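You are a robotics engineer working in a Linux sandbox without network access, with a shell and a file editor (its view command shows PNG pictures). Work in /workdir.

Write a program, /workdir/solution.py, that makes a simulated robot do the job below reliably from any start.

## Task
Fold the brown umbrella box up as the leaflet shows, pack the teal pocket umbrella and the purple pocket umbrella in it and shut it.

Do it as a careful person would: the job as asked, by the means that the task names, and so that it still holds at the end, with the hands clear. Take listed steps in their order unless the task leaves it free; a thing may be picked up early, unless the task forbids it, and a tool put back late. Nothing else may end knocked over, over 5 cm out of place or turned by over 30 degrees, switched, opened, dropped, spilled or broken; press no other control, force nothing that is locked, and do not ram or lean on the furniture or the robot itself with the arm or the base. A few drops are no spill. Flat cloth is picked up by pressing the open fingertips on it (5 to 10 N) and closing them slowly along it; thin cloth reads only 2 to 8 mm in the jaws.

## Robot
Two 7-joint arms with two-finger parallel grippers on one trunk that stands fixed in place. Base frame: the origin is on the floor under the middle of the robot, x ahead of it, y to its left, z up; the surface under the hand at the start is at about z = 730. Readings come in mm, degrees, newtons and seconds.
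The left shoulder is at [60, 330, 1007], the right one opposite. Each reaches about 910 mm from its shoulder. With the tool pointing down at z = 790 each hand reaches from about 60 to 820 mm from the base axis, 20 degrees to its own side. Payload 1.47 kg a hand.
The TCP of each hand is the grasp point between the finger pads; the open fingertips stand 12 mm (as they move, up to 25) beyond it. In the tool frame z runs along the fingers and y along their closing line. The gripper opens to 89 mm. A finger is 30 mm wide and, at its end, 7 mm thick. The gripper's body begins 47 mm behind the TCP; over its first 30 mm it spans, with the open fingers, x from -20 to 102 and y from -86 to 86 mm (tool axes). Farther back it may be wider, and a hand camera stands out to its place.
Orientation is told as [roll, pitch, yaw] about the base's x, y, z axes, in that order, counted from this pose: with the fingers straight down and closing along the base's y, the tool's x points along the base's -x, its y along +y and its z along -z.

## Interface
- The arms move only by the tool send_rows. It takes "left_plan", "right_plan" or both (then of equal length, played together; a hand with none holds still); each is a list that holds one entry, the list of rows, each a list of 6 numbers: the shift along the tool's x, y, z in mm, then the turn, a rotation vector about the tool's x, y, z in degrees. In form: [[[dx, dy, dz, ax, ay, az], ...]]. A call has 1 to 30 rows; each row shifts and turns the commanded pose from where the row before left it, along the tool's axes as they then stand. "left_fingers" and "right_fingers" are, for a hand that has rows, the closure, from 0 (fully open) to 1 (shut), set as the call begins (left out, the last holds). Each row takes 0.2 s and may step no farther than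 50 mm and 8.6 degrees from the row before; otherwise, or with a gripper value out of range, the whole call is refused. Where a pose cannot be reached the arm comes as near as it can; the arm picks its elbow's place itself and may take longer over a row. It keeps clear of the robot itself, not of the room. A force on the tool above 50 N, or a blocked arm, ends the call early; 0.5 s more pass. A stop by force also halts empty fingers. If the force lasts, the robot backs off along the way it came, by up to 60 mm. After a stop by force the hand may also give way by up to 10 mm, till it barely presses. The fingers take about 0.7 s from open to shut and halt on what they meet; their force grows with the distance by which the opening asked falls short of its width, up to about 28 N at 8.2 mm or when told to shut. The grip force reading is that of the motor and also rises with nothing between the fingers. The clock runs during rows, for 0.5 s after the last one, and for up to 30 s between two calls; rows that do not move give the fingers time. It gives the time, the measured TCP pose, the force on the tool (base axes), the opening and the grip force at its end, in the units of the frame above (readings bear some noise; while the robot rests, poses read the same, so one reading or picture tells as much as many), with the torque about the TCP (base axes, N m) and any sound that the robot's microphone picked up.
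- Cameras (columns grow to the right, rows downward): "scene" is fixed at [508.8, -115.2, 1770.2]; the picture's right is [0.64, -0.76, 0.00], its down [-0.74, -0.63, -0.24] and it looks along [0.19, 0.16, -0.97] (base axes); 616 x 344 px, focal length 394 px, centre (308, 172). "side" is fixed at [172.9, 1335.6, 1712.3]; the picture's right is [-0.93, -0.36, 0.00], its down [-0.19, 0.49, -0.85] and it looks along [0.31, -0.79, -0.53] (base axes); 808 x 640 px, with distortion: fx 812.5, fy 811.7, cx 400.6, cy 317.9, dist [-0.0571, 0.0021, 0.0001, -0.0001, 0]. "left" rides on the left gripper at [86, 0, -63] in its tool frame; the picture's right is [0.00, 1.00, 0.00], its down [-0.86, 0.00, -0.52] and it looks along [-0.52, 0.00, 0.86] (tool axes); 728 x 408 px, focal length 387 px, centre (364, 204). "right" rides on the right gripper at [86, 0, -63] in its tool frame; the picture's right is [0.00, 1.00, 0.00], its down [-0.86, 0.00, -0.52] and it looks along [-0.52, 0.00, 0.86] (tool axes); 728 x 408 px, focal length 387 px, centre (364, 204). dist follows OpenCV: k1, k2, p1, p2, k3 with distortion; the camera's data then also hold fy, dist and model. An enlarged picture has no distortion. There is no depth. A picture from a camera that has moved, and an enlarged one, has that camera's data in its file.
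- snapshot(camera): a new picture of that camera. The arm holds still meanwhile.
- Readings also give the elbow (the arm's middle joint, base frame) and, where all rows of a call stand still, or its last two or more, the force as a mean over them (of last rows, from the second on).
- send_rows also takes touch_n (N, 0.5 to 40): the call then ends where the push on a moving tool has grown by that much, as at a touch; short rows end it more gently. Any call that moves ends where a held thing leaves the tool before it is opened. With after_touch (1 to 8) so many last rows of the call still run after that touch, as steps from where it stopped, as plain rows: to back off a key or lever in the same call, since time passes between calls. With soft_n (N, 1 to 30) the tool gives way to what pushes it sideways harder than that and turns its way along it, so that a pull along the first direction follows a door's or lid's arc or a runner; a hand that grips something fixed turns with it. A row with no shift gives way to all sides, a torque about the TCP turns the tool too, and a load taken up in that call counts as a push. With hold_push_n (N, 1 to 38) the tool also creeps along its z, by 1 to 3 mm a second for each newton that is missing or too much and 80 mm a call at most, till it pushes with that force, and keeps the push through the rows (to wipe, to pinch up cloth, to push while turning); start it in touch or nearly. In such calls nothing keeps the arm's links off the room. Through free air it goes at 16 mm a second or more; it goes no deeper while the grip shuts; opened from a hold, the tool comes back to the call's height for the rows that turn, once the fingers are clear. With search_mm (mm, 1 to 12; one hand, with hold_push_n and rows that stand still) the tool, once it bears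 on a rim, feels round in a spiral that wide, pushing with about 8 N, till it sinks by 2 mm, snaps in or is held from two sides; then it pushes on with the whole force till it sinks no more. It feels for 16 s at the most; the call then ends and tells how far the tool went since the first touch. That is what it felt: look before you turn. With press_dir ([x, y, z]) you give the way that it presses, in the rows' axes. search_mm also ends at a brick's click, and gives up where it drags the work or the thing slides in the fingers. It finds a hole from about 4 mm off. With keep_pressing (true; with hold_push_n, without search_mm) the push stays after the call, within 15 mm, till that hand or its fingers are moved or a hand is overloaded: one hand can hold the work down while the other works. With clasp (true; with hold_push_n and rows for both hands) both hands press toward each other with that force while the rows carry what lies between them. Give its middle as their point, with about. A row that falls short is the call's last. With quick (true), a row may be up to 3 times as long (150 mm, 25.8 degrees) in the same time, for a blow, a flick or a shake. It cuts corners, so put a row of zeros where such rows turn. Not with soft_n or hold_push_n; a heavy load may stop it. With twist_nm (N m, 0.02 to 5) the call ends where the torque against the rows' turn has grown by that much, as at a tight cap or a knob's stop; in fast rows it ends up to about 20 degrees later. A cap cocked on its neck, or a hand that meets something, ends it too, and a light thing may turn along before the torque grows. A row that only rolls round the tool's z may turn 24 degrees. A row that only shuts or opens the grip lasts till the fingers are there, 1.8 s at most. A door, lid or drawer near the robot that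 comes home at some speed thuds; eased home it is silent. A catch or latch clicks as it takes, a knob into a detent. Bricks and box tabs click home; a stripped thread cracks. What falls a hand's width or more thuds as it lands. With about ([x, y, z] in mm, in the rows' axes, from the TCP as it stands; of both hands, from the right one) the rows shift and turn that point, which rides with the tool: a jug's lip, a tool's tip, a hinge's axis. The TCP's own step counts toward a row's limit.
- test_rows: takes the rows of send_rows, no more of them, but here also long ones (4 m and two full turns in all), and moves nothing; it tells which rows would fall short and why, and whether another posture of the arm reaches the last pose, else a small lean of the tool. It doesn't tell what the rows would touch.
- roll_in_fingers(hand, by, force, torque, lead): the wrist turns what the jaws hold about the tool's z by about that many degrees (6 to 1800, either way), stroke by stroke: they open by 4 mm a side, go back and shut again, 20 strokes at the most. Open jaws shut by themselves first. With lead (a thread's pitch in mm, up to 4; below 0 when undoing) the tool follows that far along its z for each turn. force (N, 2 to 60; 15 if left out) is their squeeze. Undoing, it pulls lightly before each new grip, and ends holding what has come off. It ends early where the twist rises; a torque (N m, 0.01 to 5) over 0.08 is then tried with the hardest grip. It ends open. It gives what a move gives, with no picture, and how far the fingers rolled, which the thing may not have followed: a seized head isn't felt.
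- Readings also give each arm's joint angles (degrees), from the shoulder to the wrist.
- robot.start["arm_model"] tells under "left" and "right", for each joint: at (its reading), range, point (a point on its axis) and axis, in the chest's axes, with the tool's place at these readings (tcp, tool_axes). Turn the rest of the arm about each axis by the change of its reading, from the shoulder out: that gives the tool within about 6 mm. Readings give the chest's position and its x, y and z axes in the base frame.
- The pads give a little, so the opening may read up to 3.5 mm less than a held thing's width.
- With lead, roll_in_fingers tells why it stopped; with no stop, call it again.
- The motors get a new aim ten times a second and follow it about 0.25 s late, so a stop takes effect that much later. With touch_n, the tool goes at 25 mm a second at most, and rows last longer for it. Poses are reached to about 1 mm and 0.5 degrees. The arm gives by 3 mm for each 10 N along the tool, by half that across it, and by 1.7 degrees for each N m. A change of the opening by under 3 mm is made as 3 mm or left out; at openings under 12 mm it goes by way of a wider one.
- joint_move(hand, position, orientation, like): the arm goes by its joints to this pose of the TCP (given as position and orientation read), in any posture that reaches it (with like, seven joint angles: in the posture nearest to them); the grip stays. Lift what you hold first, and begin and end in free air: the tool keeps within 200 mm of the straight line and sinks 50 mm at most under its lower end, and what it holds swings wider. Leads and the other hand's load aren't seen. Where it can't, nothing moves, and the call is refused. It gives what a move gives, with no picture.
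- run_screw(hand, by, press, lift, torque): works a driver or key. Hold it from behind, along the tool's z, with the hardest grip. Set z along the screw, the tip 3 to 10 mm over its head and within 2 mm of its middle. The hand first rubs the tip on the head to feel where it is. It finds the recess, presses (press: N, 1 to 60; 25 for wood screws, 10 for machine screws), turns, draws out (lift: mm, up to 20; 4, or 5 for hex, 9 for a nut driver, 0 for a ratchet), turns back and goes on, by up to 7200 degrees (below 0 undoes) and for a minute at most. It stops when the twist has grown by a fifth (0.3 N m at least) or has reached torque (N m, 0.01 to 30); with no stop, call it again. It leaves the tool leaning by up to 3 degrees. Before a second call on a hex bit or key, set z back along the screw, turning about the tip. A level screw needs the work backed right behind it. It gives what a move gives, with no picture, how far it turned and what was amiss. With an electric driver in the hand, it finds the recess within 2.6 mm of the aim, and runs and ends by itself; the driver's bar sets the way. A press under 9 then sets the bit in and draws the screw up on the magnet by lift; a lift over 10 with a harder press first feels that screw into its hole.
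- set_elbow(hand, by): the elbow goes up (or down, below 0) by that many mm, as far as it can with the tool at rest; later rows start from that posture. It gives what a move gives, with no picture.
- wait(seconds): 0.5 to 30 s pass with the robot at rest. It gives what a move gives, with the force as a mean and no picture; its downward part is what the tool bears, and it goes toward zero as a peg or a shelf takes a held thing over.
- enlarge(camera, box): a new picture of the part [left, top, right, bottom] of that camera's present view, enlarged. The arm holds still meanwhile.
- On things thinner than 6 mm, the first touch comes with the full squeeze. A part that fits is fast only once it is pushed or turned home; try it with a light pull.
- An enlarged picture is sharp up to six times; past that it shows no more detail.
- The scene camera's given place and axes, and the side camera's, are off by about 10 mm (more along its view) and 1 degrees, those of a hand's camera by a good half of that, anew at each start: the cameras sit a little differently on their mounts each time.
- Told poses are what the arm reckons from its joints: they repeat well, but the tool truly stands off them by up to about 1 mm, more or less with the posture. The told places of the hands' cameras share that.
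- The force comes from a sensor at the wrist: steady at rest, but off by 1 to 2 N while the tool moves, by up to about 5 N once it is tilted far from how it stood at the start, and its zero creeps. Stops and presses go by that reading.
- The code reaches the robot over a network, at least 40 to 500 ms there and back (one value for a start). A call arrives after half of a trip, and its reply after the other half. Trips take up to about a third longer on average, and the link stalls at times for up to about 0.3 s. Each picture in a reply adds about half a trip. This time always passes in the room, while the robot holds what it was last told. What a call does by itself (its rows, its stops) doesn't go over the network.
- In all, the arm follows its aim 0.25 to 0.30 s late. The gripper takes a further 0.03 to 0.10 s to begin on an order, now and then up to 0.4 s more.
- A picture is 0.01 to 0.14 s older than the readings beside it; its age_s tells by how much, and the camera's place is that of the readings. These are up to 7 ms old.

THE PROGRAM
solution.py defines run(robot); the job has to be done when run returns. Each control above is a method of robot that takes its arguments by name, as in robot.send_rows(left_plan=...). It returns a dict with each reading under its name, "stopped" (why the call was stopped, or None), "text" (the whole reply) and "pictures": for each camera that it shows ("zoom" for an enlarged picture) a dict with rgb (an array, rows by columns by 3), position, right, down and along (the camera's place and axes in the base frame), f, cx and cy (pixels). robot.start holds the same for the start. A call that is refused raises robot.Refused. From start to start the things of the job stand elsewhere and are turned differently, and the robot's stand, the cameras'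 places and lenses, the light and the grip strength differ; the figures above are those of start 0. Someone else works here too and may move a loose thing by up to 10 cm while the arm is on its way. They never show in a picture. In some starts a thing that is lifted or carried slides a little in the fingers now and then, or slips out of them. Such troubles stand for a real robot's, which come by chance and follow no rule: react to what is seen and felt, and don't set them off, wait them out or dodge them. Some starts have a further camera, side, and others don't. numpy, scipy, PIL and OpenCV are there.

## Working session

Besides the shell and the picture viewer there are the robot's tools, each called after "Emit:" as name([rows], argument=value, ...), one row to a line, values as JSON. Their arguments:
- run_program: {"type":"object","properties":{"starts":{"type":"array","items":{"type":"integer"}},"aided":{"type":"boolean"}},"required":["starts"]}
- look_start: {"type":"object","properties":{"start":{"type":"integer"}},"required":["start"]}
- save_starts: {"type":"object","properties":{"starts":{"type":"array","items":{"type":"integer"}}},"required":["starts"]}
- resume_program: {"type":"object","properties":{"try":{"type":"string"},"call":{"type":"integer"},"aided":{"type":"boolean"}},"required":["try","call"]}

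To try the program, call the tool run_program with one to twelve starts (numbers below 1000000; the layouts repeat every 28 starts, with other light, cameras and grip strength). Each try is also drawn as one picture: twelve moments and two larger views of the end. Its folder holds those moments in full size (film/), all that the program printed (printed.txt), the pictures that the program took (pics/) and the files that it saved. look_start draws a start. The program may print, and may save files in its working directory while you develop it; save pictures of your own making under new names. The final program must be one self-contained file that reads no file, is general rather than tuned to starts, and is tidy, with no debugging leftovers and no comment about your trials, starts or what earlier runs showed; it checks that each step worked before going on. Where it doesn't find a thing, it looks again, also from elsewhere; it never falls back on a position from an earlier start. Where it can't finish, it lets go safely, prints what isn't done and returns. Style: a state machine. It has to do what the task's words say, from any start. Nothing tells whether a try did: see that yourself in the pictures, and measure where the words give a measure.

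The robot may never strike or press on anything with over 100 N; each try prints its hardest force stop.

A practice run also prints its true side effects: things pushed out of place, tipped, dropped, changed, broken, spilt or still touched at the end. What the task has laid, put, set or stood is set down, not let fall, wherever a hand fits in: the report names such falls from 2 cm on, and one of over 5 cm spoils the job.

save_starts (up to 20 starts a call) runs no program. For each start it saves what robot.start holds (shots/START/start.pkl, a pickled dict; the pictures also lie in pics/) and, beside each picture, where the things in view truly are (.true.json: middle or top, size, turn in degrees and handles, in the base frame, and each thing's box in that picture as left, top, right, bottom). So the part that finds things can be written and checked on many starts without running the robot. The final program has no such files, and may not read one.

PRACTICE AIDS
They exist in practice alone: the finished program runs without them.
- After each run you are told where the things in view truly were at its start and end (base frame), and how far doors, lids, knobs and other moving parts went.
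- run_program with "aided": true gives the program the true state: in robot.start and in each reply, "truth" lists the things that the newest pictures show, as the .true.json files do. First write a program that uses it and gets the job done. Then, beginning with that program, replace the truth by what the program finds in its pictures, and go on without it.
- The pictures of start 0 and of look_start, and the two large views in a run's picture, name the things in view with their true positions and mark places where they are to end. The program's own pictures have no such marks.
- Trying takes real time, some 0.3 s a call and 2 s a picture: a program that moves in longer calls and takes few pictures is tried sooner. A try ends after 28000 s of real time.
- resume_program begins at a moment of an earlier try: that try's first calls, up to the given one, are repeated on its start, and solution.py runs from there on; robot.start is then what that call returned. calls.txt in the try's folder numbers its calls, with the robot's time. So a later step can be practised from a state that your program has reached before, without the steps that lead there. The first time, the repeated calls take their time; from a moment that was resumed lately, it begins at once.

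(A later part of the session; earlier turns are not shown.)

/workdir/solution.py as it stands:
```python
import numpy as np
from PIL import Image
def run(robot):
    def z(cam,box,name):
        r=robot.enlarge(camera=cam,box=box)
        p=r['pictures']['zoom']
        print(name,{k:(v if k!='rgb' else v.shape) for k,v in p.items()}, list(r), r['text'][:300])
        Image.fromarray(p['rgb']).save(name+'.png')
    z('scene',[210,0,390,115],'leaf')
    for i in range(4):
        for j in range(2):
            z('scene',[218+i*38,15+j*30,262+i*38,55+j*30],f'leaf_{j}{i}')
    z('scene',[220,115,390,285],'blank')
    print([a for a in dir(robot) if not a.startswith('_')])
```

View /workdir/runs/004_start3/film.png

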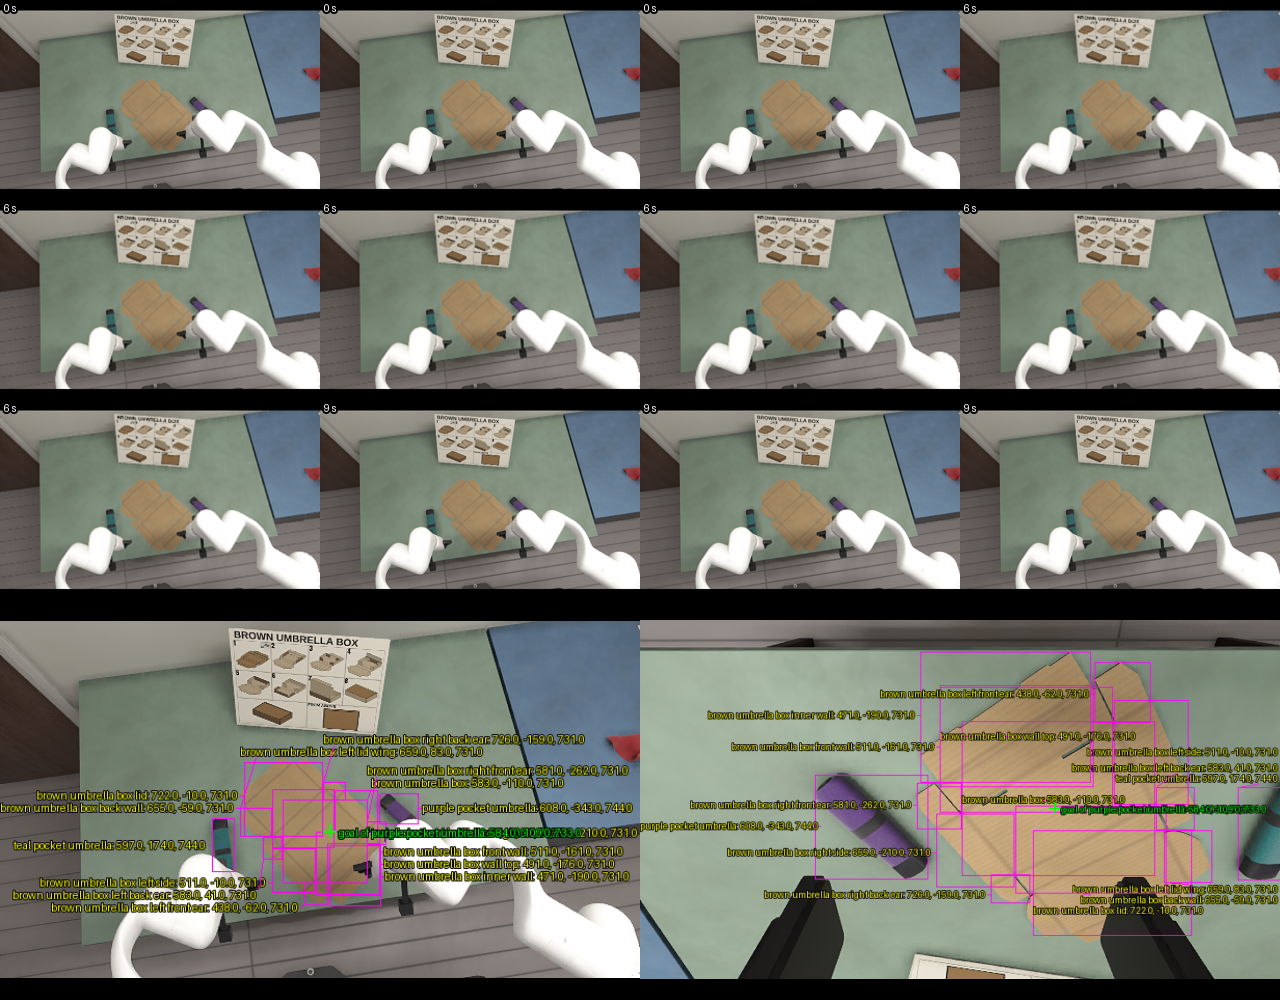

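```bash
cd /workdir; cat > tools/lib0.py <<'E'
import numpy as np, json, pickle
from scipy.spatial.transform import Rotation as Rot
from PIL import Image
R0=np.diag([-1.,1,-1])
def Rrpy(o): return Rot.from_euler('xyz',o,degrees=True).as_matrix()@R0
def rpyR(R): return Rot.from_matrix(R@R0).as_euler('xyz',degrees=True)
def Rx(a): return Rot.from_euler('x',a,degrees=True).as_matrix()
def Ry(a): return Rot.from_euler('y',a,degrees=True).as_matrix()
def Rz(a): return Rot.from_euler('z',a,degrees=True).as_matrix()
class Bot:
    def __init__(s,robot):
        s.r=robot; s.last=robot.start; s.cmd={}; s.n=0; s.truth={}
        for h in('left','right'): s.cmd[h]=s.meas(h)
        s.tr(robot.start)
    def tr(s,r):
        t=r.get('truth')
        if t:
            for x in (t['things'] if isinstance(t,dict) else t): s.truth[x['name'].replace('brown umbrella ','')]=x
    def meas(s,h): return np.array(s.last[h+'_position'],float),Rrpy(s.last[h+'_orientation'])
    def rows(s,start,poses):
        p,R=start; out=[]
        for q,Q in poses:
            out.append([*(R.T@(q-p)),*Rot.from_matrix(R.T@Q).as_rotvec(degrees=True)]); p,R=q,Q
        return [[float(x) for x in r] for r in out]
    def go(s,left=None,right=None,step=45,turn=8,lf=None,rf=None,**kw):
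        W={h:w for h,w in(('left',left),('right',right)) if w is not None}
        W={h:(w if isinstance(w,list) else [w]) for h,w in W.items()}
        n=max(len(w) for w in W.values())
        P={h:[] for h in W}; cur={h:s.cmd[h] for h in W}
        for i in range(n):
            k=1; T={h:W[h][min(i,len(W[h])-1)] for h in W}
            for h in W:
                k=max(k,int(np.ceil(np.linalg.norm(T[h][0]-cur[h][0])/step)),int(np.ceil(np.degrees(Rot.from_matrix(cur[h][1].T@T[h][1]).magnitude())/turn)))
            for h in W:
                rv=Rot.from_matrix(cur[h][1].T@T[h][1]).as_rotvec()
                for j in range(1,k+1): P[h].append((cur[h][0]+(T[h][0]-cur[h][0])*j/k,cur[h][1]@Rot.from_rotvec(rv*j/k).as_matrix()))
                cur[h]=T[h]
        N=len(next(iter(P.values())))
        for a in range(0,N,30):
            args=dict(kw)
            for h in W:
                args[h+'_plan']=[s.rows(s.cmd[h],P[h][a:a+30])]
                f=lf if h=='left' else rf
                if f is not None: args[h+'_fingers']=f
            r=s.r.send_rows(**args); s.last=r; s.tr(r)
            for h in W: s.cmd[h]=P[h][a:a+30][-1]
            if r['stopped']:
                print('STOPPED',r['stopped'])
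                for h in W: s.cmd[h]=s.meas(h)
                break
        return r
    def snap(s,cam,name=None,box=None):
        r=s.r.enlarge(camera=cam,box=box) if box else s.r.snapshot(camera=cam)
        s.tr(r); p=r['pictures']['zoom' if box else cam]
        if name:
            Image.fromarray(p['rgb']).save(name+'.png'); pickle.dump({k:v for k,v in p.items() if k!='rgb'},open(name+'.pkl','wb'))
        return p
def proj(p,X):
    d=np.asarray(X,float)-p['position']; z=d@p['along']
    return np.stack([p['cx']+p['f']*(d@p['right'])/z,p['cy']+p['f']*(d@p['down'])/z],-1)
E
cat > exp.py <<'E'
def run(robot):
    b=Bot(robot)
    print(robot.start.get('truth'))
    t=b.truth['box']; c=np.array(t['centre']); a=t['yaw']+90
    B=Rz(a)
    W=lambda u,v,z: np.array([c[0],c[1],730])+B@np.array([u,v,z],float)
    # camera straight down over the blank
    Rc=B@Ry(31.2)@R0
    def campose(u,v,z): return (W(u,v,z)-Rc@np.array([86,0,-63.]),Rc)
    r=b.go(left=(np.array([350,350,1000.]),R0),right=campose(-20,0,330))
    print(r['text']); print(list(r), list(r['pictures']))
    b.snap('right','top_a')
    r=b.go(right=campose(140,0,330)); b.snap('right','top_b')
    for k,(u,v) in enumerate([(-110,-70),(-110,70),(40,70),(40,-70),(180,-70),(180,70)]):
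        r=b.go(right=campose(u,v,190)); b.snap('right',f'close{k}')
        print(r['right_position'],b.cmd['right'][0],r['right_orientation'],rpyR(b.cmd['right'][1]))
    # look at the left gripper
    Rh=Rz(90)@Ry(-59)@R0
    b.go(right=(np.array([500,-100,1000.]),R0))
    b.go(right=(np.array([500,-30,950.]),Rh),left=(np.array([500,220,830.]),R0))
    b.snap('right','g_side_open')
    b.go(left=(np.array([500,220,830.]),R0),lf=1.0); b.go(left=b.cmd['left']);b.snap('right','g_side_shut')
    b.go(left=(np.array([500,220,830.]),Rz(-90)@R0));b.snap('right','g_front_shut')
    b.snap('right','g_front_shut_z',[264,140,464,300])
    b.snap('left','own_shut')
    b.go(left=b.cmd['left'],lf=0.5); r=b.go(left=b.cmd['left']);b.snap('right','g_front_half'); print(r['text'])
    b.go(left=b.cmd['left'],lf=0.0); r=b.go(left=b.cmd['left']);b.snap('right','g_front_open'); print(r['text'])
    b.snap('side','side')
E
cat tools/lib0.py exp.py > solution.py
```

```text
(no output)
```

Emit:
run_program(starts=[7], aided=true)

```text
start 7: the program ran to its end; ended at 38 s after 33 calls; force stops 0; side effects: none; picture: runs/005_start7/film.png
truly, at the start (base frame, mm): brown umbrella box middle [524.0, 27.0, 731.0], turned -90.0 degrees; teal pocket umbrella middle [567.0, 292.0, 744.0], turned -108.0 degrees; brown umbrella box inside top [525.0, 27.0, 733.0], turned -90.0 degrees; purple pocket umbrella middle [567.0, -252.0, 744.0], turned -113.0 degrees; brown umbrella box right front ear middle [433.0, -95.0, 731.0], turned to -0.0 degrees (shut 90.0, open 0.0); brown umbrella box left front ear middle [434.0, 151.0, 731.0], turned to -0.0 degrees (shut 90.0, open 0.0); brown umbrella box right side middle [523.0, -96.0, 731.0], turned to 0.0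 degrees (shut 90.0, open 0.0); brown umbrella box left side middle [524.0, 151.0, 731.0], turned to 0.0 degrees (shut 90.0, open 0.0); brown umbrella box wall top middle [411.0, 28.0, 731.0], turned to -0.0 degrees (shut 90.0, open 0.0); brown umbrella box inner wall middle [386.0, 28.0, 731.0], turned to 0.0 degrees (shut 90.0, open 0.0); brown umbrella box front wall middle [435.0, 28.0, 731.0], turned to -0.0 degrees (shut 90.0, open 0.0); brown umbrella box right back ear middle [611.0, -96.0, 731.0], turned to 0.0 degrees (shut 90.0, open 0.0); brown umbrella box left back ear middle [612.0, 150.0, 731.0], turned to 0.0 degrees (shut 90.0, open 0.0); brown umbrella box back wall middle [612.0, 27.0, 731.0], turned to -0.0 degrees (shut 90.0, open 0.0); brown umbrella box right lid wing middle [697.0, -86.0, 731.0], turned to 0.0 degrees (shut 90.0, open 0.0); brown umbrella box left lid wing middle [698.0, 140.0, 731.0], turned to 0.0 degrees (shut 90.0, open 0.0)
truly, at the end (base frame, mm): brown umbrella box middle [524.0, 27.0, 731.0], turned -90.0 degrees; teal pocket umbrella middle [567.0, 292.0, 744.0], turned -108.0 degrees; brown umbrella box inside top [525.0, 27.0, 733.0], turned -90.0 degrees; purple pocket umbrella middle [567.0, -252.0, 744.0], turned -113.0 degrees; brown umbrella box left front ear middle [434.0, 151.0, 731.0], turned to -0.0 degrees (shut 90.0, open 0.0); brown umbrella box left side middle [524.0, 151.0, 731.0], turned to 0.0 degrees (shut 90.0, open 0.0); brown umbrella box left back ear middle [612.0, 150.0, 731.0], turned to 0.0 degrees (shut 90.0, open 0.0); brown umbrella box right front ear middle [433.0, -95.0, 731.0], turned to -0.0 degrees (shut 90.0, open 0.0); brown umbrella box front wall middle [435.0, 28.0, 731.0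], turned to -0.0 degrees (shut 90.0, open 0.0); brown umbrella box wall top middle [411.0, 28.0, 731.0], turned to -0.0 degrees (shut 90.0, open 0.0); brown umbrella box inner wall middle [386.0, 28.0, 731.0], turned to 0.0 degrees (shut 90.0, open 0.0); brown umbrella box left lid wing middle [698.0, 140.0, 731.0], turned to 0.0 degrees (shut 90.0, open 0.0); brown umbrella box back wall middle [612.0, 27.0, 731.0], turned to -0.0 degrees (shut 90.0, open 0.0); brown umbrella box right side middle [523.0, -96.0, 731.0], turned to 0.0 degrees (shut 90.0, open 0.0); brown umbrella box lid middle [695.0, 27.0, 731.0], turned to -0.0 degrees (shut 90.0, open 0.0); brown umbrella box right back ear middle [611.0, -96.0, 731.0], turned to 0.0 degrees (shut 90.0, open 0.0)
truly, parts that move: brown umbrella box right front ear turns from 90 (shut) to 0 (open) degrees: -0 at the start, -0 to -0 on the way, -0 at the end; brown umbrella box left front ear turns from 90 (shut) to 0 (open) degrees: -0 at the start, -0 to -0 on the way, -0 at the end; brown umbrella box right side turns from 90 (shut) to 0 (open) degrees: 0 at the start, 0 to 0 on the way, 0 at the end; brown umbrella box left side turns from 90 (shut) to 0 (open) degrees: 0 at the start, 0 to 0 on the way, 0 at the end; brown umbrella box wall top turns from 90 (shut) to 0 (open) degrees: -0 at the start, -0 to -0 on the way, -0 at the end; brown umbrella box inner wall turns from 90 (shut) to 0 (open) degrees: 0 at the start, 0 to 0 on the way, 0 at the end; brown umbrella box front wall turns from 90 (shut) to 0 (open) degrees: -0 at the start, -0 to -0 on the way, -0 at the end; brown umbrella box right back ear turns from 90 (shut) to 0 (open) degrees: 0 at the start, 0 to 0 on the way, 0 at the end
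_joint angles', 'right_elbow', 'right hand out of reach, approached as far as the arm can', "left joints allow a turn about the tool's z of", "right joints allow a turn about the tool's z of", 'chest position', 'chest axes', 'truth', 'pictures'] []
[290.3, -59.9, 815.2] [454.92562478 -43.         821.5617288 ] [0.1, 28.9, 0.0] [ 0.  31.2  0. ]
[290.3, 80.3, 815.6] [454.92562478  97.         821.5617288 ] [-0.1, 28.9, -0.1] [ 0.  31.2  0. ]
[441.2, 79.7, 822.7] [604.92562478  97.         821.5617288 ] [0.0, 28.9, 0.1] [ 0.  31.2  0. ]
[440.0, -60.5, 821.7] [604.92562478 -43.         821.5617288 ] [0.4, 28.8, 0.0] [ 0.  31.2  0. ]
[580.2, -61.1, 828.5] [744.92562478 -43.         821.5617288 ] [0.2, 28.8, 0.0] [ 0.  31.2  0. ]
[579.2, -10.8, 827.2] [744.92562478  97.         821.5617288 ] [0.2, 28.7, -0.1] [ 0.  31.2  0. ]
time: 34.7
left_position: [468.2, 248.1, 866.7]
left_orientation: [0.0, 0.1, -60.8]
left_ft_force: [-0.2, 0.2, -0.1]
left_mean force: [-0.14, 0.19, -0.04]
left_torque: [-0.03, -0.03, 0.0]
left_finger_gap: 44.1
left_finger_force: 0.0
left_joint angles: [118.5, -104.2, -66.8, 129.1, -86.7, 116.9, -175.3]
left_elbow: [239.9, 560.9, 955.0]
right_position: [328.6, -155.5, 960.3]
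right_orientation: [11.0, -44.3, 57.7]
right_ft_force: [0.1, 0.8, -0.9]
right_mean force: [0.18, 0.76, -0.84]
right_torque: [0.01, -0.02, -0.02]
right_finger_gap: 88.7
right_finger_force: 0.0
right_joint angles: [81.2, -115.7, -70.4, 165.9, -72.1, 74.5, -175.5]
right_elbow: [68.1, -606.1, 896.0]
left joints allow a turn about the tool's z of: [0.0, -350.0]
chest position: [-0.0, 0.1, 1006.8]
chest axes: [[1.0, 0.0, 0.0], [0.0, 1.0, 0.0], [0.0, 0.0, 1.0]]
time: 37.2
left_position: [468.2, 248.1, 866.7]
left_orientation: [0.0, 0.1, -60.8]
left_ft_force: [-0.2, 0.4, 0.1]
left_mean force: [-0.11, 0.24, -0.05]
left_torque: [-0.06, -0.04, 0.0]
left_finger_gap: 88.7
left_finger_force: 0.1
left_joint angles: [118.5, -104.2, -66.8, 129.1, -86.7, 116.9, -175.3]
left_elbow: [239.9, 560.9, 955.0]
right_position: [328.6, -155.5, 960.3]
right_orientation: [11.0, -44.3, 57.7]
right_ft_force: [0.3, 0.8, -0.9]
right_mean force: [0.18, 0.77, -0.81]
right_torque: [0.01, 0.01, 0.0]
right_finger_gap: 88.7
right_finger_force: 0.0
right_joint angles: [81.2, -115.7, -70.4, 165.9, -72.1, 74.5, -175.5]
right_elbow: [68.1, -606.1, 896.0]
left joints allow a turn about the tool's z of: [0.0, -350.0]
chest position: [-0.0, 0.1, 1006.8]
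chest axes: [[1.0, 0.0, 0.0], [0.0, 1.0, 0.0], [0.0, 0.0, 1.0]]
```

```bash
cd /workdir/runs/005_start7; sed -n 2,32p printed.txt | cut -c1-400; cat calls.txt | cut -c1-200 | head -40; python3 -c "
from PIL import Image
W=Image.new('RGB',(728*2,408*4))
for k,n in enumerate(['top_a','top_b','close3','close4','g_side_open','g_front_open','own_shut','side']):
    im=Image.open(n+'.png'); im.thumbnail((728,408)); W.paste(im,((k%2)*728,(k//2)*408))
W.save('/workdir/view/a.png')
"
```

```text
time: 2.3
left_position: [350.2, 349.5, 999.9]
left_orientation: [-0.1, 0.0, 0.0]
left_ft_force: [-0.2, 0.1, 0.0]
left_torque: [-0.02, -0.04, 0.0]
left_finger_gap: 88.7
left_finger_force: 0.1
left_joint angles: [28.1, -41.6, -25.0, 143.4, -16.7, 76.0, -166.9]
left_elbow: [-70.2, 424.0, 1258.0]
right_position: [534.7, 9.2, 966.5]
right_orientation: [0.1, 28.7, 0.1]
right_ft_force: [-1.1, 0.7, -0.1]
right_torque: [-0.09, -0.16, 0.06]
right_finger_gap: 88.7
right_finger_force: 0.2
right_joint angles: [36.1, 63.5, -38.6, 22.1, 47.3, 124.7, -152.8]
right_elbow: [306.1, -191.1, 1101.0]
right hand out of reach, approached as far as the arm can: row 6 (row 6: the arm is stretched; short by 21.0 mm and 2.0 degrees)
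left joints allow a turn about the tool's z of: [70.0, -360.0]
right joints allow a turn about the tool's z of: [330.0, -20.0]
chest position: [-0.0, 0.1, 1006.8]
chest axes: [[1.0, 0.0, 0.0], [0.0, 1.0, 0.0], [0.0, 0.0, 1.0]]
['stopped', 'text', 'time', 'left_position', 'left_orientation', 'left_ft_force', 'left_torque', 'left_finger_gap', 'left_finger_force', 'left_joint angles', 'left_elbow', 'right_position', 'right_orientation', 'right_ft_force', 'right_torque', 'right_finger_gap', 'right_finger_force', 'right_joint angles', 'right_elbow', 'right hand out of reach, approached as far as the arm can', "left joints al
[290.3, -59.9, 815.2] [454.92562478 -43.         821.5617288 ] [0.1, 28.9, 0.0] [ 0.  31.2  0. ]
[290.3, 80.3, 815.6] [454.92562478  97.         821.5617288 ] [-0.1, 28.9, -0.1] [ 0.  31.2  0. ]
[441.2, 79.7, 822.7] [604.92562478  97.         821.5617288 ] [0.0, 28.9, 0.1] [ 0.  31.2  0. ]
[440.0, -60.5, 821.7] [604.92562478 -43.         821.5617288 ] [0.4, 28.8, 0.0] [ 0.  31.2  0. ]
[580.2, -61.1, 828.5] [744.92562478 -43.         821.5617288 ] [0.2, 28.8, 0.0] [ 0.  31.2  0. ]
[579.2, -10.8, 827.2] [744.92562478  97.         821.5617288 ] [0.2, 28.7, -0.1] [ 0.  31.2  0. ]
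time: 34.7
left_position: [468.2, 248.1, 866.7]
1 2.3 s send_rows
2 2.5 s snapshot
3 4.0 s send_rows
4 4.1 s snapshot
5 7.0 s send_rows
6 7.1 s snapshot
7 9.0 s send_rows
8 9.1 s snapshot
9 10.9 s send_rows
10 11.1 s snapshot
11 12.9 s send_rows
12 13.0 s snapshot
13 14.9 s send_rows
14 15.0 s snapshot
15 16.7 s send_rows
16 16.8 s snapshot
17 20.8 s send_rows
18 23.7 s send_rows
19 23.8 s snapshot
20 25.6 s send_rows
21 26.5 s send_rows
22 26.6 s snapshot
23 31.1 s send_rows
24 31.2 s snapshot
25 31.7 s enlarge
26 32.2 s snapshot
27 33.8 s send_rows
28 34.7 s send_rows
29 34.9 s snapshot
30 36.4 s send_rows
31 37.2 s send_rows
32 37.4 s snapshot
33 37.9 s snapshot
```

View /workdir/view/a.png

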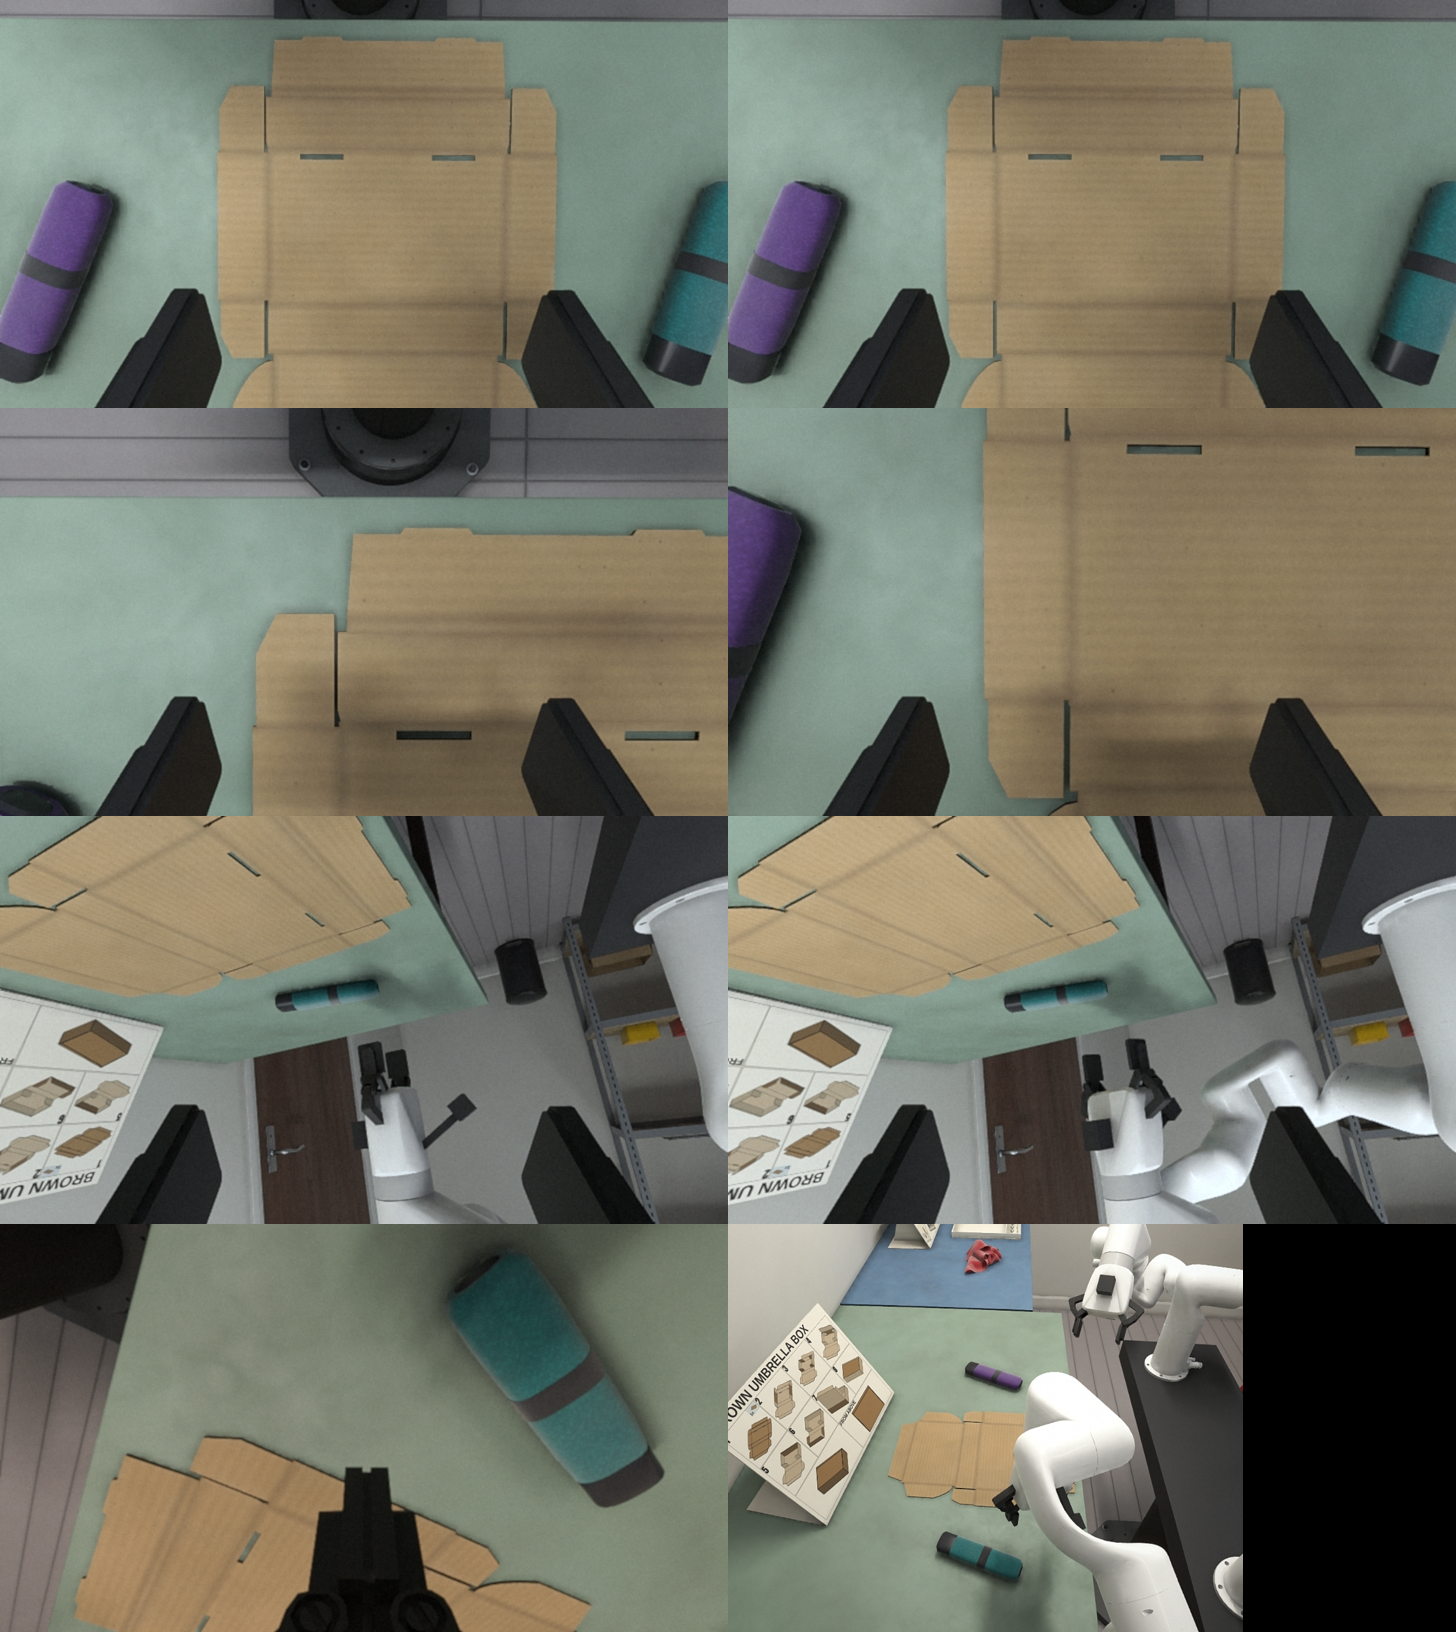

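```bash
cd /workdir
cat > tools/kin.py <<'E'
class Arm:
    def __init__(s,m,chest):
        s.q0=np.radians(m['at']); s.lim=np.radians(m['range']); s.pt=np.array(m['point'])+chest; s.ax=np.array(m['axis']); s.ax/=np.linalg.norm(s.ax,axis=1)[:,None]
        s.tcp=np.array(m['tcp'])+chest; s.Rt=Rot.from_matrix(np.array(m['tool_axes']).T).as_matrix()
    def fk(s,q):
        R=np.eye(3); t=np.zeros(3); P=[];A=[]
        Rs=Rot.from_rotvec(s.ax*(q-s.q0)[:,None]).as_matrix()
        for i in range(7):
            P.append(R@s.pt[i]+t); A.append(R@s.ax[i])
            t=R@(s.pt[i]-Rs[i]@s.pt[i])+t; R=R@Rs[i]
        return R@s.tcp+t,R@s.Rt,np.array(P),np.array(A)
    def ik(s,p,R,q,it=60,pull=None):
        q=q.copy()
        for k in range(it):
            x,Q,P,A=s.fk(q)
            e=np.r_[(p-x)/300,Rot.from_matrix(R@Q.T).as_rotvec()]
            if np.linalg.norm(e)<1e-4 and (pull is None or k>20): break
            J=np.vstack([np.cross(A,x-P).T/300,A.T])
            Ji=J.T@np.linalg.inv(J@J.T+1e-4*np.eye(6))
            d=Ji@e
            if pull is not None and k<20: d+=(np.eye(7)-Ji@J)@(pull-q)*0.3
            d*=min(1,0.3/np.abs(d).max())
            q=np.clip(q+d,s.lim[:,0],s.lim[:,1])
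        return q,np.linalg.norm(e)*300
E
python3 - <<'E'
import re
s=open('/workdir/tools/lib0.py').read()
s=s.replace("""            if r['stopped']:
                print('STOPPED',r['stopped'])
""","""            bad=[k+': '+str(v) for k,v in r.items() if k not in KNOWN and not k.startswith(('left_','right_')) and 'joints allow' not in k]
            if bad: print('NOTE',bad)
            if r['stopped'] or any('out of reach' in k for k in r):
                print('STOPPED',r['stopped'])
""").replace("class Bot:","KNOWN=('stopped','text','time','chest position','chest axes','truth','pictures')\nclass Bot:")
open('/workdir/tools/lib0.py','w').write(s)
E
cat > exp.py <<'E'
def run(robot):
    b=Bot(robot)
    S=robot.start['pictures']['side']
    P=np.array([430,330,950.])
    d=P-S['position']; d/=np.linalg.norm(d)
    z=np.array([0,0,-1.]); z-=d*(z@d); z/=np.linalg.norm(z)
    def shot(name,R):
        for nm,pt,w in(('tip',[0,0,-15],135),('all',[0,0,-110],260)):
            c=proj(S,P+R@np.array(pt,float))
            b.snap('side',name+nm,[int(c[0]-w/2),int(c[1]-w*.396),int(c[0]+w/2),int(c[1]+w*.396)])
        pickle.dump(b.meas('left'),open(name+'_pose.pkl','wb'))
    Ra=np.stack([np.cross(-d,z),-d,z],1)
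    print(rpyR(Ra))
    r=b.go(left=(P,Ra),lf=1.0); print(r['left_joint angles']); shot('side_shut',Ra)
    Rb=Ra@Rz(-90)
    r=b.go(left=(P,Rb)); print(r['left_joint angles']); shot('front_shut',Rb)
    b.go(left=[(P,Rb)]*4,lf=0.5);shot('front_half',Rb)
    b.go(left=[(P,Rb)]*4,lf=0.0);shot('front_open',Rb)
E
cat tools/lib0.py tools/kin.py exp.py > solution.py
```

```text
(no output)
```

Emit:
run_program(starts=[7])

```text
start 7: the program ran to its end; ended at 14 s after 12 calls; force stops 0; side effects: none; picture: runs/006_start7/film.png
truly, at the start (base frame, mm): brown umbrella box middle [524.0, 27.0, 731.0], turned -90.0 degrees; teal pocket umbrella middle [567.0, 292.0, 744.0], turned -108.0 degrees; brown umbrella box inside top [525.0, 27.0, 733.0], turned -90.0 degrees; purple pocket umbrella middle [567.0, -252.0, 744.0], turned -113.0 degrees; brown umbrella box right front ear middle [433.0, -95.0, 731.0], turned to -0.0 degrees (shut 90.0, open 0.0); brown umbrella box left front ear middle [434.0, 151.0, 731.0], turned to -0.0 degrees (shut 90.0, open 0.0); brown umbrella box right side middle [523.0, -96.0, 731.0], turned to 0.0 degrees (shut 90.0, open 0.0); brown umbrella box left side middle [524.0, 151.0, 731.0], turned to 0.0 degrees (shut 90.0, open 0.0); brown umbrella box wall top middle [411.0, 28.0, 731.0], turned to -0.0 degrees (shut 90.0, open 0.0); brown umbrella box inner wall middle [386.0, 28.0, 731.0], turned to 0.0 degrees (shut 90.0, open 0.0); brown umbrella box front wall middle [435.0, 28.0, 731.0], turned to -0.0 degrees (shut 90.0, open 0.0); brown umbrella box right back ear middle [611.0, -96.0, 731.0], turned to 0.0 degrees (shut 90.0, open 0.0); brown umbrella box left back ear middle [612.0,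 150.0, 731.0], turned to 0.0 degrees (shut 90.0, open 0.0); brown umbrella box back wall middle [612.0, 27.0, 731.0], turned to -0.0 degrees (shut 90.0, open 0.0); brown umbrella box right lid wing middle [697.0, -86.0, 731.0], turned to 0.0 degrees (shut 90.0, open 0.0); brown umbrella box left lid wing middle [698.0, 140.0, 731.0], turned to 0.0 degrees (shut 90.0, open 0.0)
truly, at the end (base frame, mm): brown umbrella box middle [524.0, 27.0, 731.0], turned -90.0 degrees; teal pocket umbrella middle [567.0, 292.0, 744.0], turned -108.0 degrees; brown umbrella box inside top [525.0, 27.0, 733.0], turned -90.0 degrees; purple pocket umbrella middle [567.0, -252.0, 744.0], turned -113.0 degrees; brown umbrella box left front ear middle [434.0, 151.0, 731.0], turned to -0.0 degrees (shut 90.0, open 0.0); brown umbrella box left side middle [524.0, 151.0, 731.0], turned to 0.0 degrees (shut 90.0, open 0.0); brown umbrella box right front ear middle [433.0, -95.0, 731.0], turned to -0.0 degrees (shut 90.0, open 0.0); brown umbrella box right side middle [523.0, -96.0, 731.0], turned to 0.0 degrees (shut 90.0, open 0.0); brown umbrella box left back ear middle [612.0, 150.0, 731.0], turned to 0.0 degrees (shut 90.0, open 0.0); brown umbrella box right back ear middle [611.0, -96.0, 731.0], turned to 0.0 degrees (shut 90.0, open 0.0); brown umbrella box wall top middle [411.0, 28.0, 731.0], turned to -0.0 degrees (shut 90.0, open 0.0); brown umbrella box front wall middle [435.0, 28.0, 731.0], turned to -0.0 degrees (shut 90.0, open 0.0); brown umbrella box inner wall middle [386.0, 28.0, 731.0], turned to 0.0 degrees (shut 90.0, open 0.0); brown umbrella box left lid wing middle [698.0, 140.0, 731.0], turned to 0.0 degrees (shut 90.0, open 0.0); brown umbrella box back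 wall middle [612.0, 27.0, 731.0], turned to -0.0 degrees (shut 90.0, open 0.0); brown umbrella box right lid wing middle [697.0, -86.0, 731.0], turned to 0.0 degrees (shut 90.0, open 0.0)
truly, parts that move: brown umbrella box right front ear turns from 90 (shut) to 0 (open) degrees: -0 at the start, -0 to -0 on the way, -0 at the end; brown umbrella box left front ear turns from 90 (shut) to 0 (open) degrees: -0 at the start, -0 to -0 on the way, -0 at the end; brown umbrella box right side turns from 90 (shut) to 0 (open) degrees: 0 at the start, 0 to 0 on the way, 0 at the end; brown umbrella box left side turns from 90 (shut) to 0 (open) degrees: 0 at the start, 0 to 0 on the way, 0 at the end; brown umbrella box wall top turns from 90 (shut) to 0 (open) degrees: -0 at the start, -0 to -0 on the way, -0 at the end; brown umbrella box inner wall turns from 90 (shut) to 0 (open) degrees: 0 at the start, 0 to 0 on the way, 0 at the end; brown umbrella box front wall turns from 90 (shut) to 0 (open) degrees: -0 at the start, -0 to -0 on the way, -0 at the end; brown umbrella box right back ear turns from 90 (shut) to 0 (open) degrees: 0 at the start, 0 to 0 on the way, 0 at the end
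[ 58.67065834   0.         -19.8625855 ]
[33.4, -10.4, -2.1, 144.2, -59.7, 76.7, -136.6]
[29.0, -10.3, 2.2, 144.3, -59.4, 76.0, -46.6]
```

```bash
cd /workdir; cat > tools/grid.py <<'E'
import sys,pickle,numpy as np,cv2
from PIL import Image
exec(open('tools/lib0.py').read())
d='runs/006_start7/'
def rect(name,kind,ax,ext,sc,step):
    p=pickle.load(open(d+name+kind+'.pkl','rb')); im=np.array(Image.open(d+name+kind+'.png'))
    P,R=pickle.load(open(d+name+'_pose.pkl','rb'))
    a=np.arange(ext[0],ext[1],1/sc); z=np.arange(ext[2],ext[3],1/sc)
    A,Z=np.meshgrid(a,z); X=P+A[...,None]*R[:,ax]+Z[...,None]*R[:,2]
    uv=proj(p,X).astype(np.float32)
    o=cv2.remap(im,uv[...,0],uv[...,1],cv2.INTER_CUBIC)
    o=(255*(o/255.)**0.6).astype(np.uint8)
    for v in range(-400,400,step):
        x=int((v-ext[0])*sc); y=int((v-ext[2])*sc)
        if 0<=x<o.shape[1]: o[::4,x]=(255,0,0); cv2.putText(o,str(v),(x+2,12),0,.4,(255,0,0))
        if 0<=y<o.shape[0]: o[y,::4]=(255,0,0); cv2.putText(o,str(v),(2,y-2),0,.4,(255,0,0))
    return o
t=[rect('side_shut','tip',0,(-50,50,-80,45),4.5,10),rect('front_shut','tip',1,(-70,70,-80,45),4.5,10),rect('front_open','tip',1,(-80,80,-80,45),4.5,10)]
a=[rect('side_shut','all',0,(-160,160,-280,45),1.9,40),rect('front_shut','all',1,(-160,160,-280,45),1.9,40),rect('front_half','all',1,(-150,150,-280,45),1.9,40)]
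t=np.hstack(t);a=np.hstack(a); w=max(t.shape[1],a.shape[1])
Image.fromarray(np.vstack([np.pad(x,((0,0),(0,w-x.shape[1]),(0,0))) for x in (t,a)])).save('view/a.png')
E
python3 tools/grid.py
```

```text
(no output)
```

View /workdir/view/a.png

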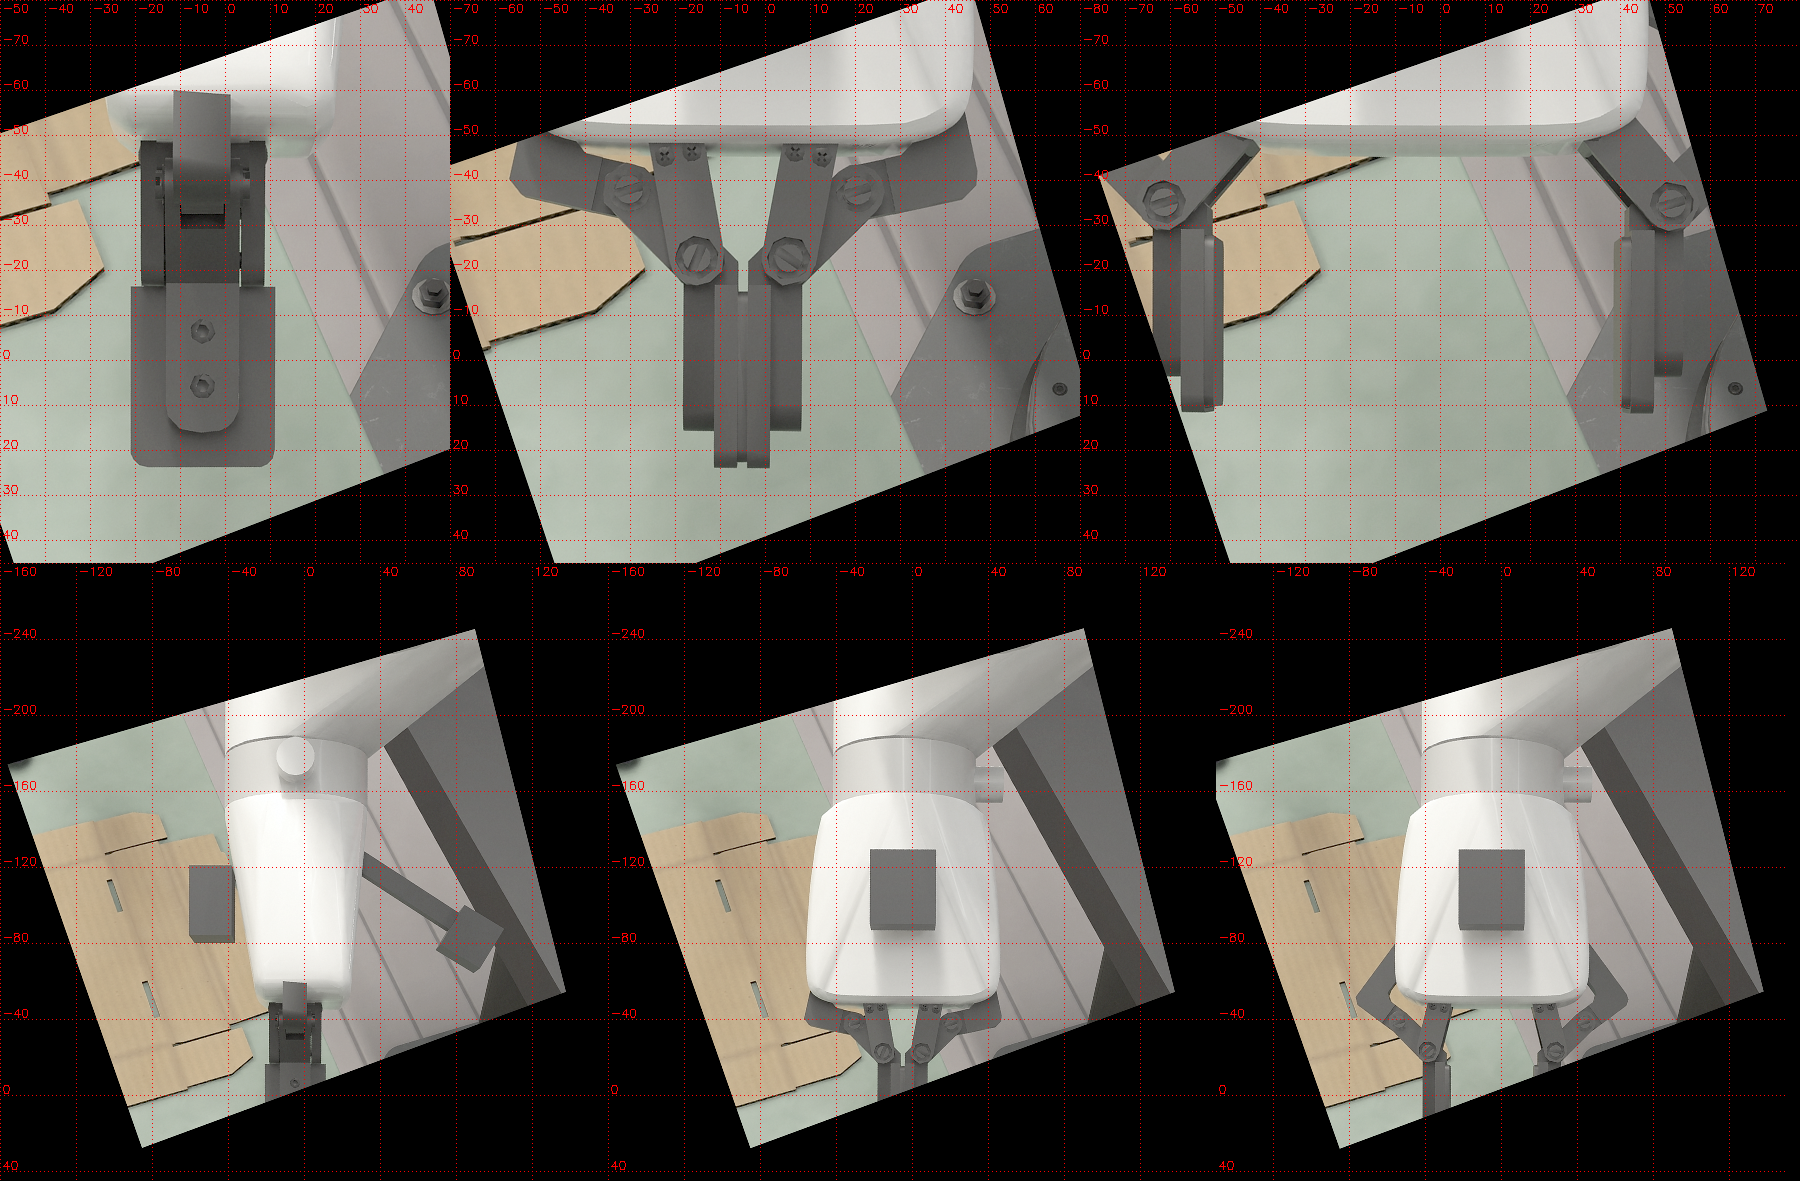

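```bash
cd /workdir
cat >> tools/lib0.py <<'E'
def tipz(gap):
    # fingertip reach beyond the TCP for an opening
    s=np.clip((gap/2-(44.4-35.465))/55.0,-1,1)
    return 12+np.sqrt(55.0**2-(gap/2-8.94)**2)-42.04
def st(b,h,tag=''):
    r=b.last; F=r.get(h+'_mean force',r[h+'_ft_force'])
    p,R=b.meas(h); Bm=b.B
    print(tag,h[0],'t%.1f'%r['time'],'tcp',np.round(Bm.T@(p-b.O),1),'cmd',np.round(Bm.T@(b.cmd[h][0]-b.O),1),'F',np.round(Bm.T@np.array(F),1),'gap',r[h+'_finger_gap'])
def ang(b,tag='',cam='scene'):
    b.truth={}
    if cam: b.snap(cam)
    else: b.tr(b.last)
    T=b.truth; o=''
    if 'box' in T: o='box %s yaw %s tilt %s'%(np.round(b.B.T@(np.array(T['box']['centre'])-b.O)),T['box']['yaw'],T['box']['tilt'])
    print('  ',tag,o,{''.join(w[0] for w in k.split()[1:])+('d' if k=='box lid' else ''):v['now'] for k,v in T.items() if 'now' in v and abs(v['now'])>0.5})
def setup(b):
    t=b.truth['box']; c=t['centre']; b.B=Rz(t['yaw']+90); b.O=np.array([c[0],c[1],730.])
def pose(b,pt,yaw=0,lean=(0,0),off=(0,0,24)):
    # lean: (toward +u, toward +v) of the hand's body, degrees
    R=b.B@Rot.from_rotvec([-lean[1],lean[0],0],degrees=True).as_matrix()@Rz(yaw)@R0
    return (b.O+b.B@np.array(pt,float)-R@np.array(off,float),R)
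E
cat > exp.py <<'E'
def run(robot):
    b=Bot(robot); setup(b)
    gap=44.; off=(0,gap/2,tipz(gap)); print(off)
    H=lambda z:pose(b,(0,-40,z),0,(0,-25))
    L=lambda v,z:pose(b,(0,v,z),0,(0,8),off)
    b.go(right=H(60),left=L(152,60),rf=1.0,lf=0.5)
    b.go(right=H(12),left=L(152,8)); st(b,'right');st(b,'left')
    r=b.go(right=H(-3),touch_n=3,step=2); st(b,'right','touch'); print(r['stopped'])
    r=b.go(right=[b.cmd['right']]*3); st(b,'right','still')
    r=b.go(right=[b.cmd['right']]*6,hold_push_n=15,keep_pressing=True); st(b,'right','press'); print(r['text'][-500:])
    r=b.go(left=L(152,-5),touch_n=2,step=1); st(b,'left','touch')
    r=b.go(left=[b.cmd['left']]*3); st(b,'left','still'); st(b,'right')
    p,R=b.meas('left'); z0=(p+R@np.array(off))[2]-730; print('z0',z0)
    r=b.go(left=L(152,z0+0.8)); st(b,'left')
    r=b.go(left=L(138,z0+0.8),touch_n=3,step=1); st(b,'left','edge')
    r=b.go(left=[b.cmd['left']]*3); st(b,'left','still'); st(b,'right')
    p,R=b.meas('left'); v0=(b.B.T@(p+R@np.array(off)-b.O))[1]; print('v0',v0)
    ang(b)
    Lw=43
    for a in (5,10,20,30,45):
        r=b.go(left=[L(v0-0.4-Lw*(1-np.cos(np.radians(a))),z0+.8+Lw*np.sin(np.radians(a)))]*3); st(b,'left',str(a)); ang(b,'nocam',None);ang(b)
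    b.snap('left','l45')
    for v,z in((120,28),(110,28),(103,28),(95,28),(88,26),(115,28),(80,22),(115,28),(75,15),(115,28)):
        r=b.go(left=[L(v,z)]*3,step=5); st(b,'left',str(v)); ang(b)
    b.snap('left','lend')
    robot.wait(seconds=20); ang(b,'20s')
E
cat tools/lib0.py tools/kin.py exp.py > solution.py
```

```text
(no output)
```

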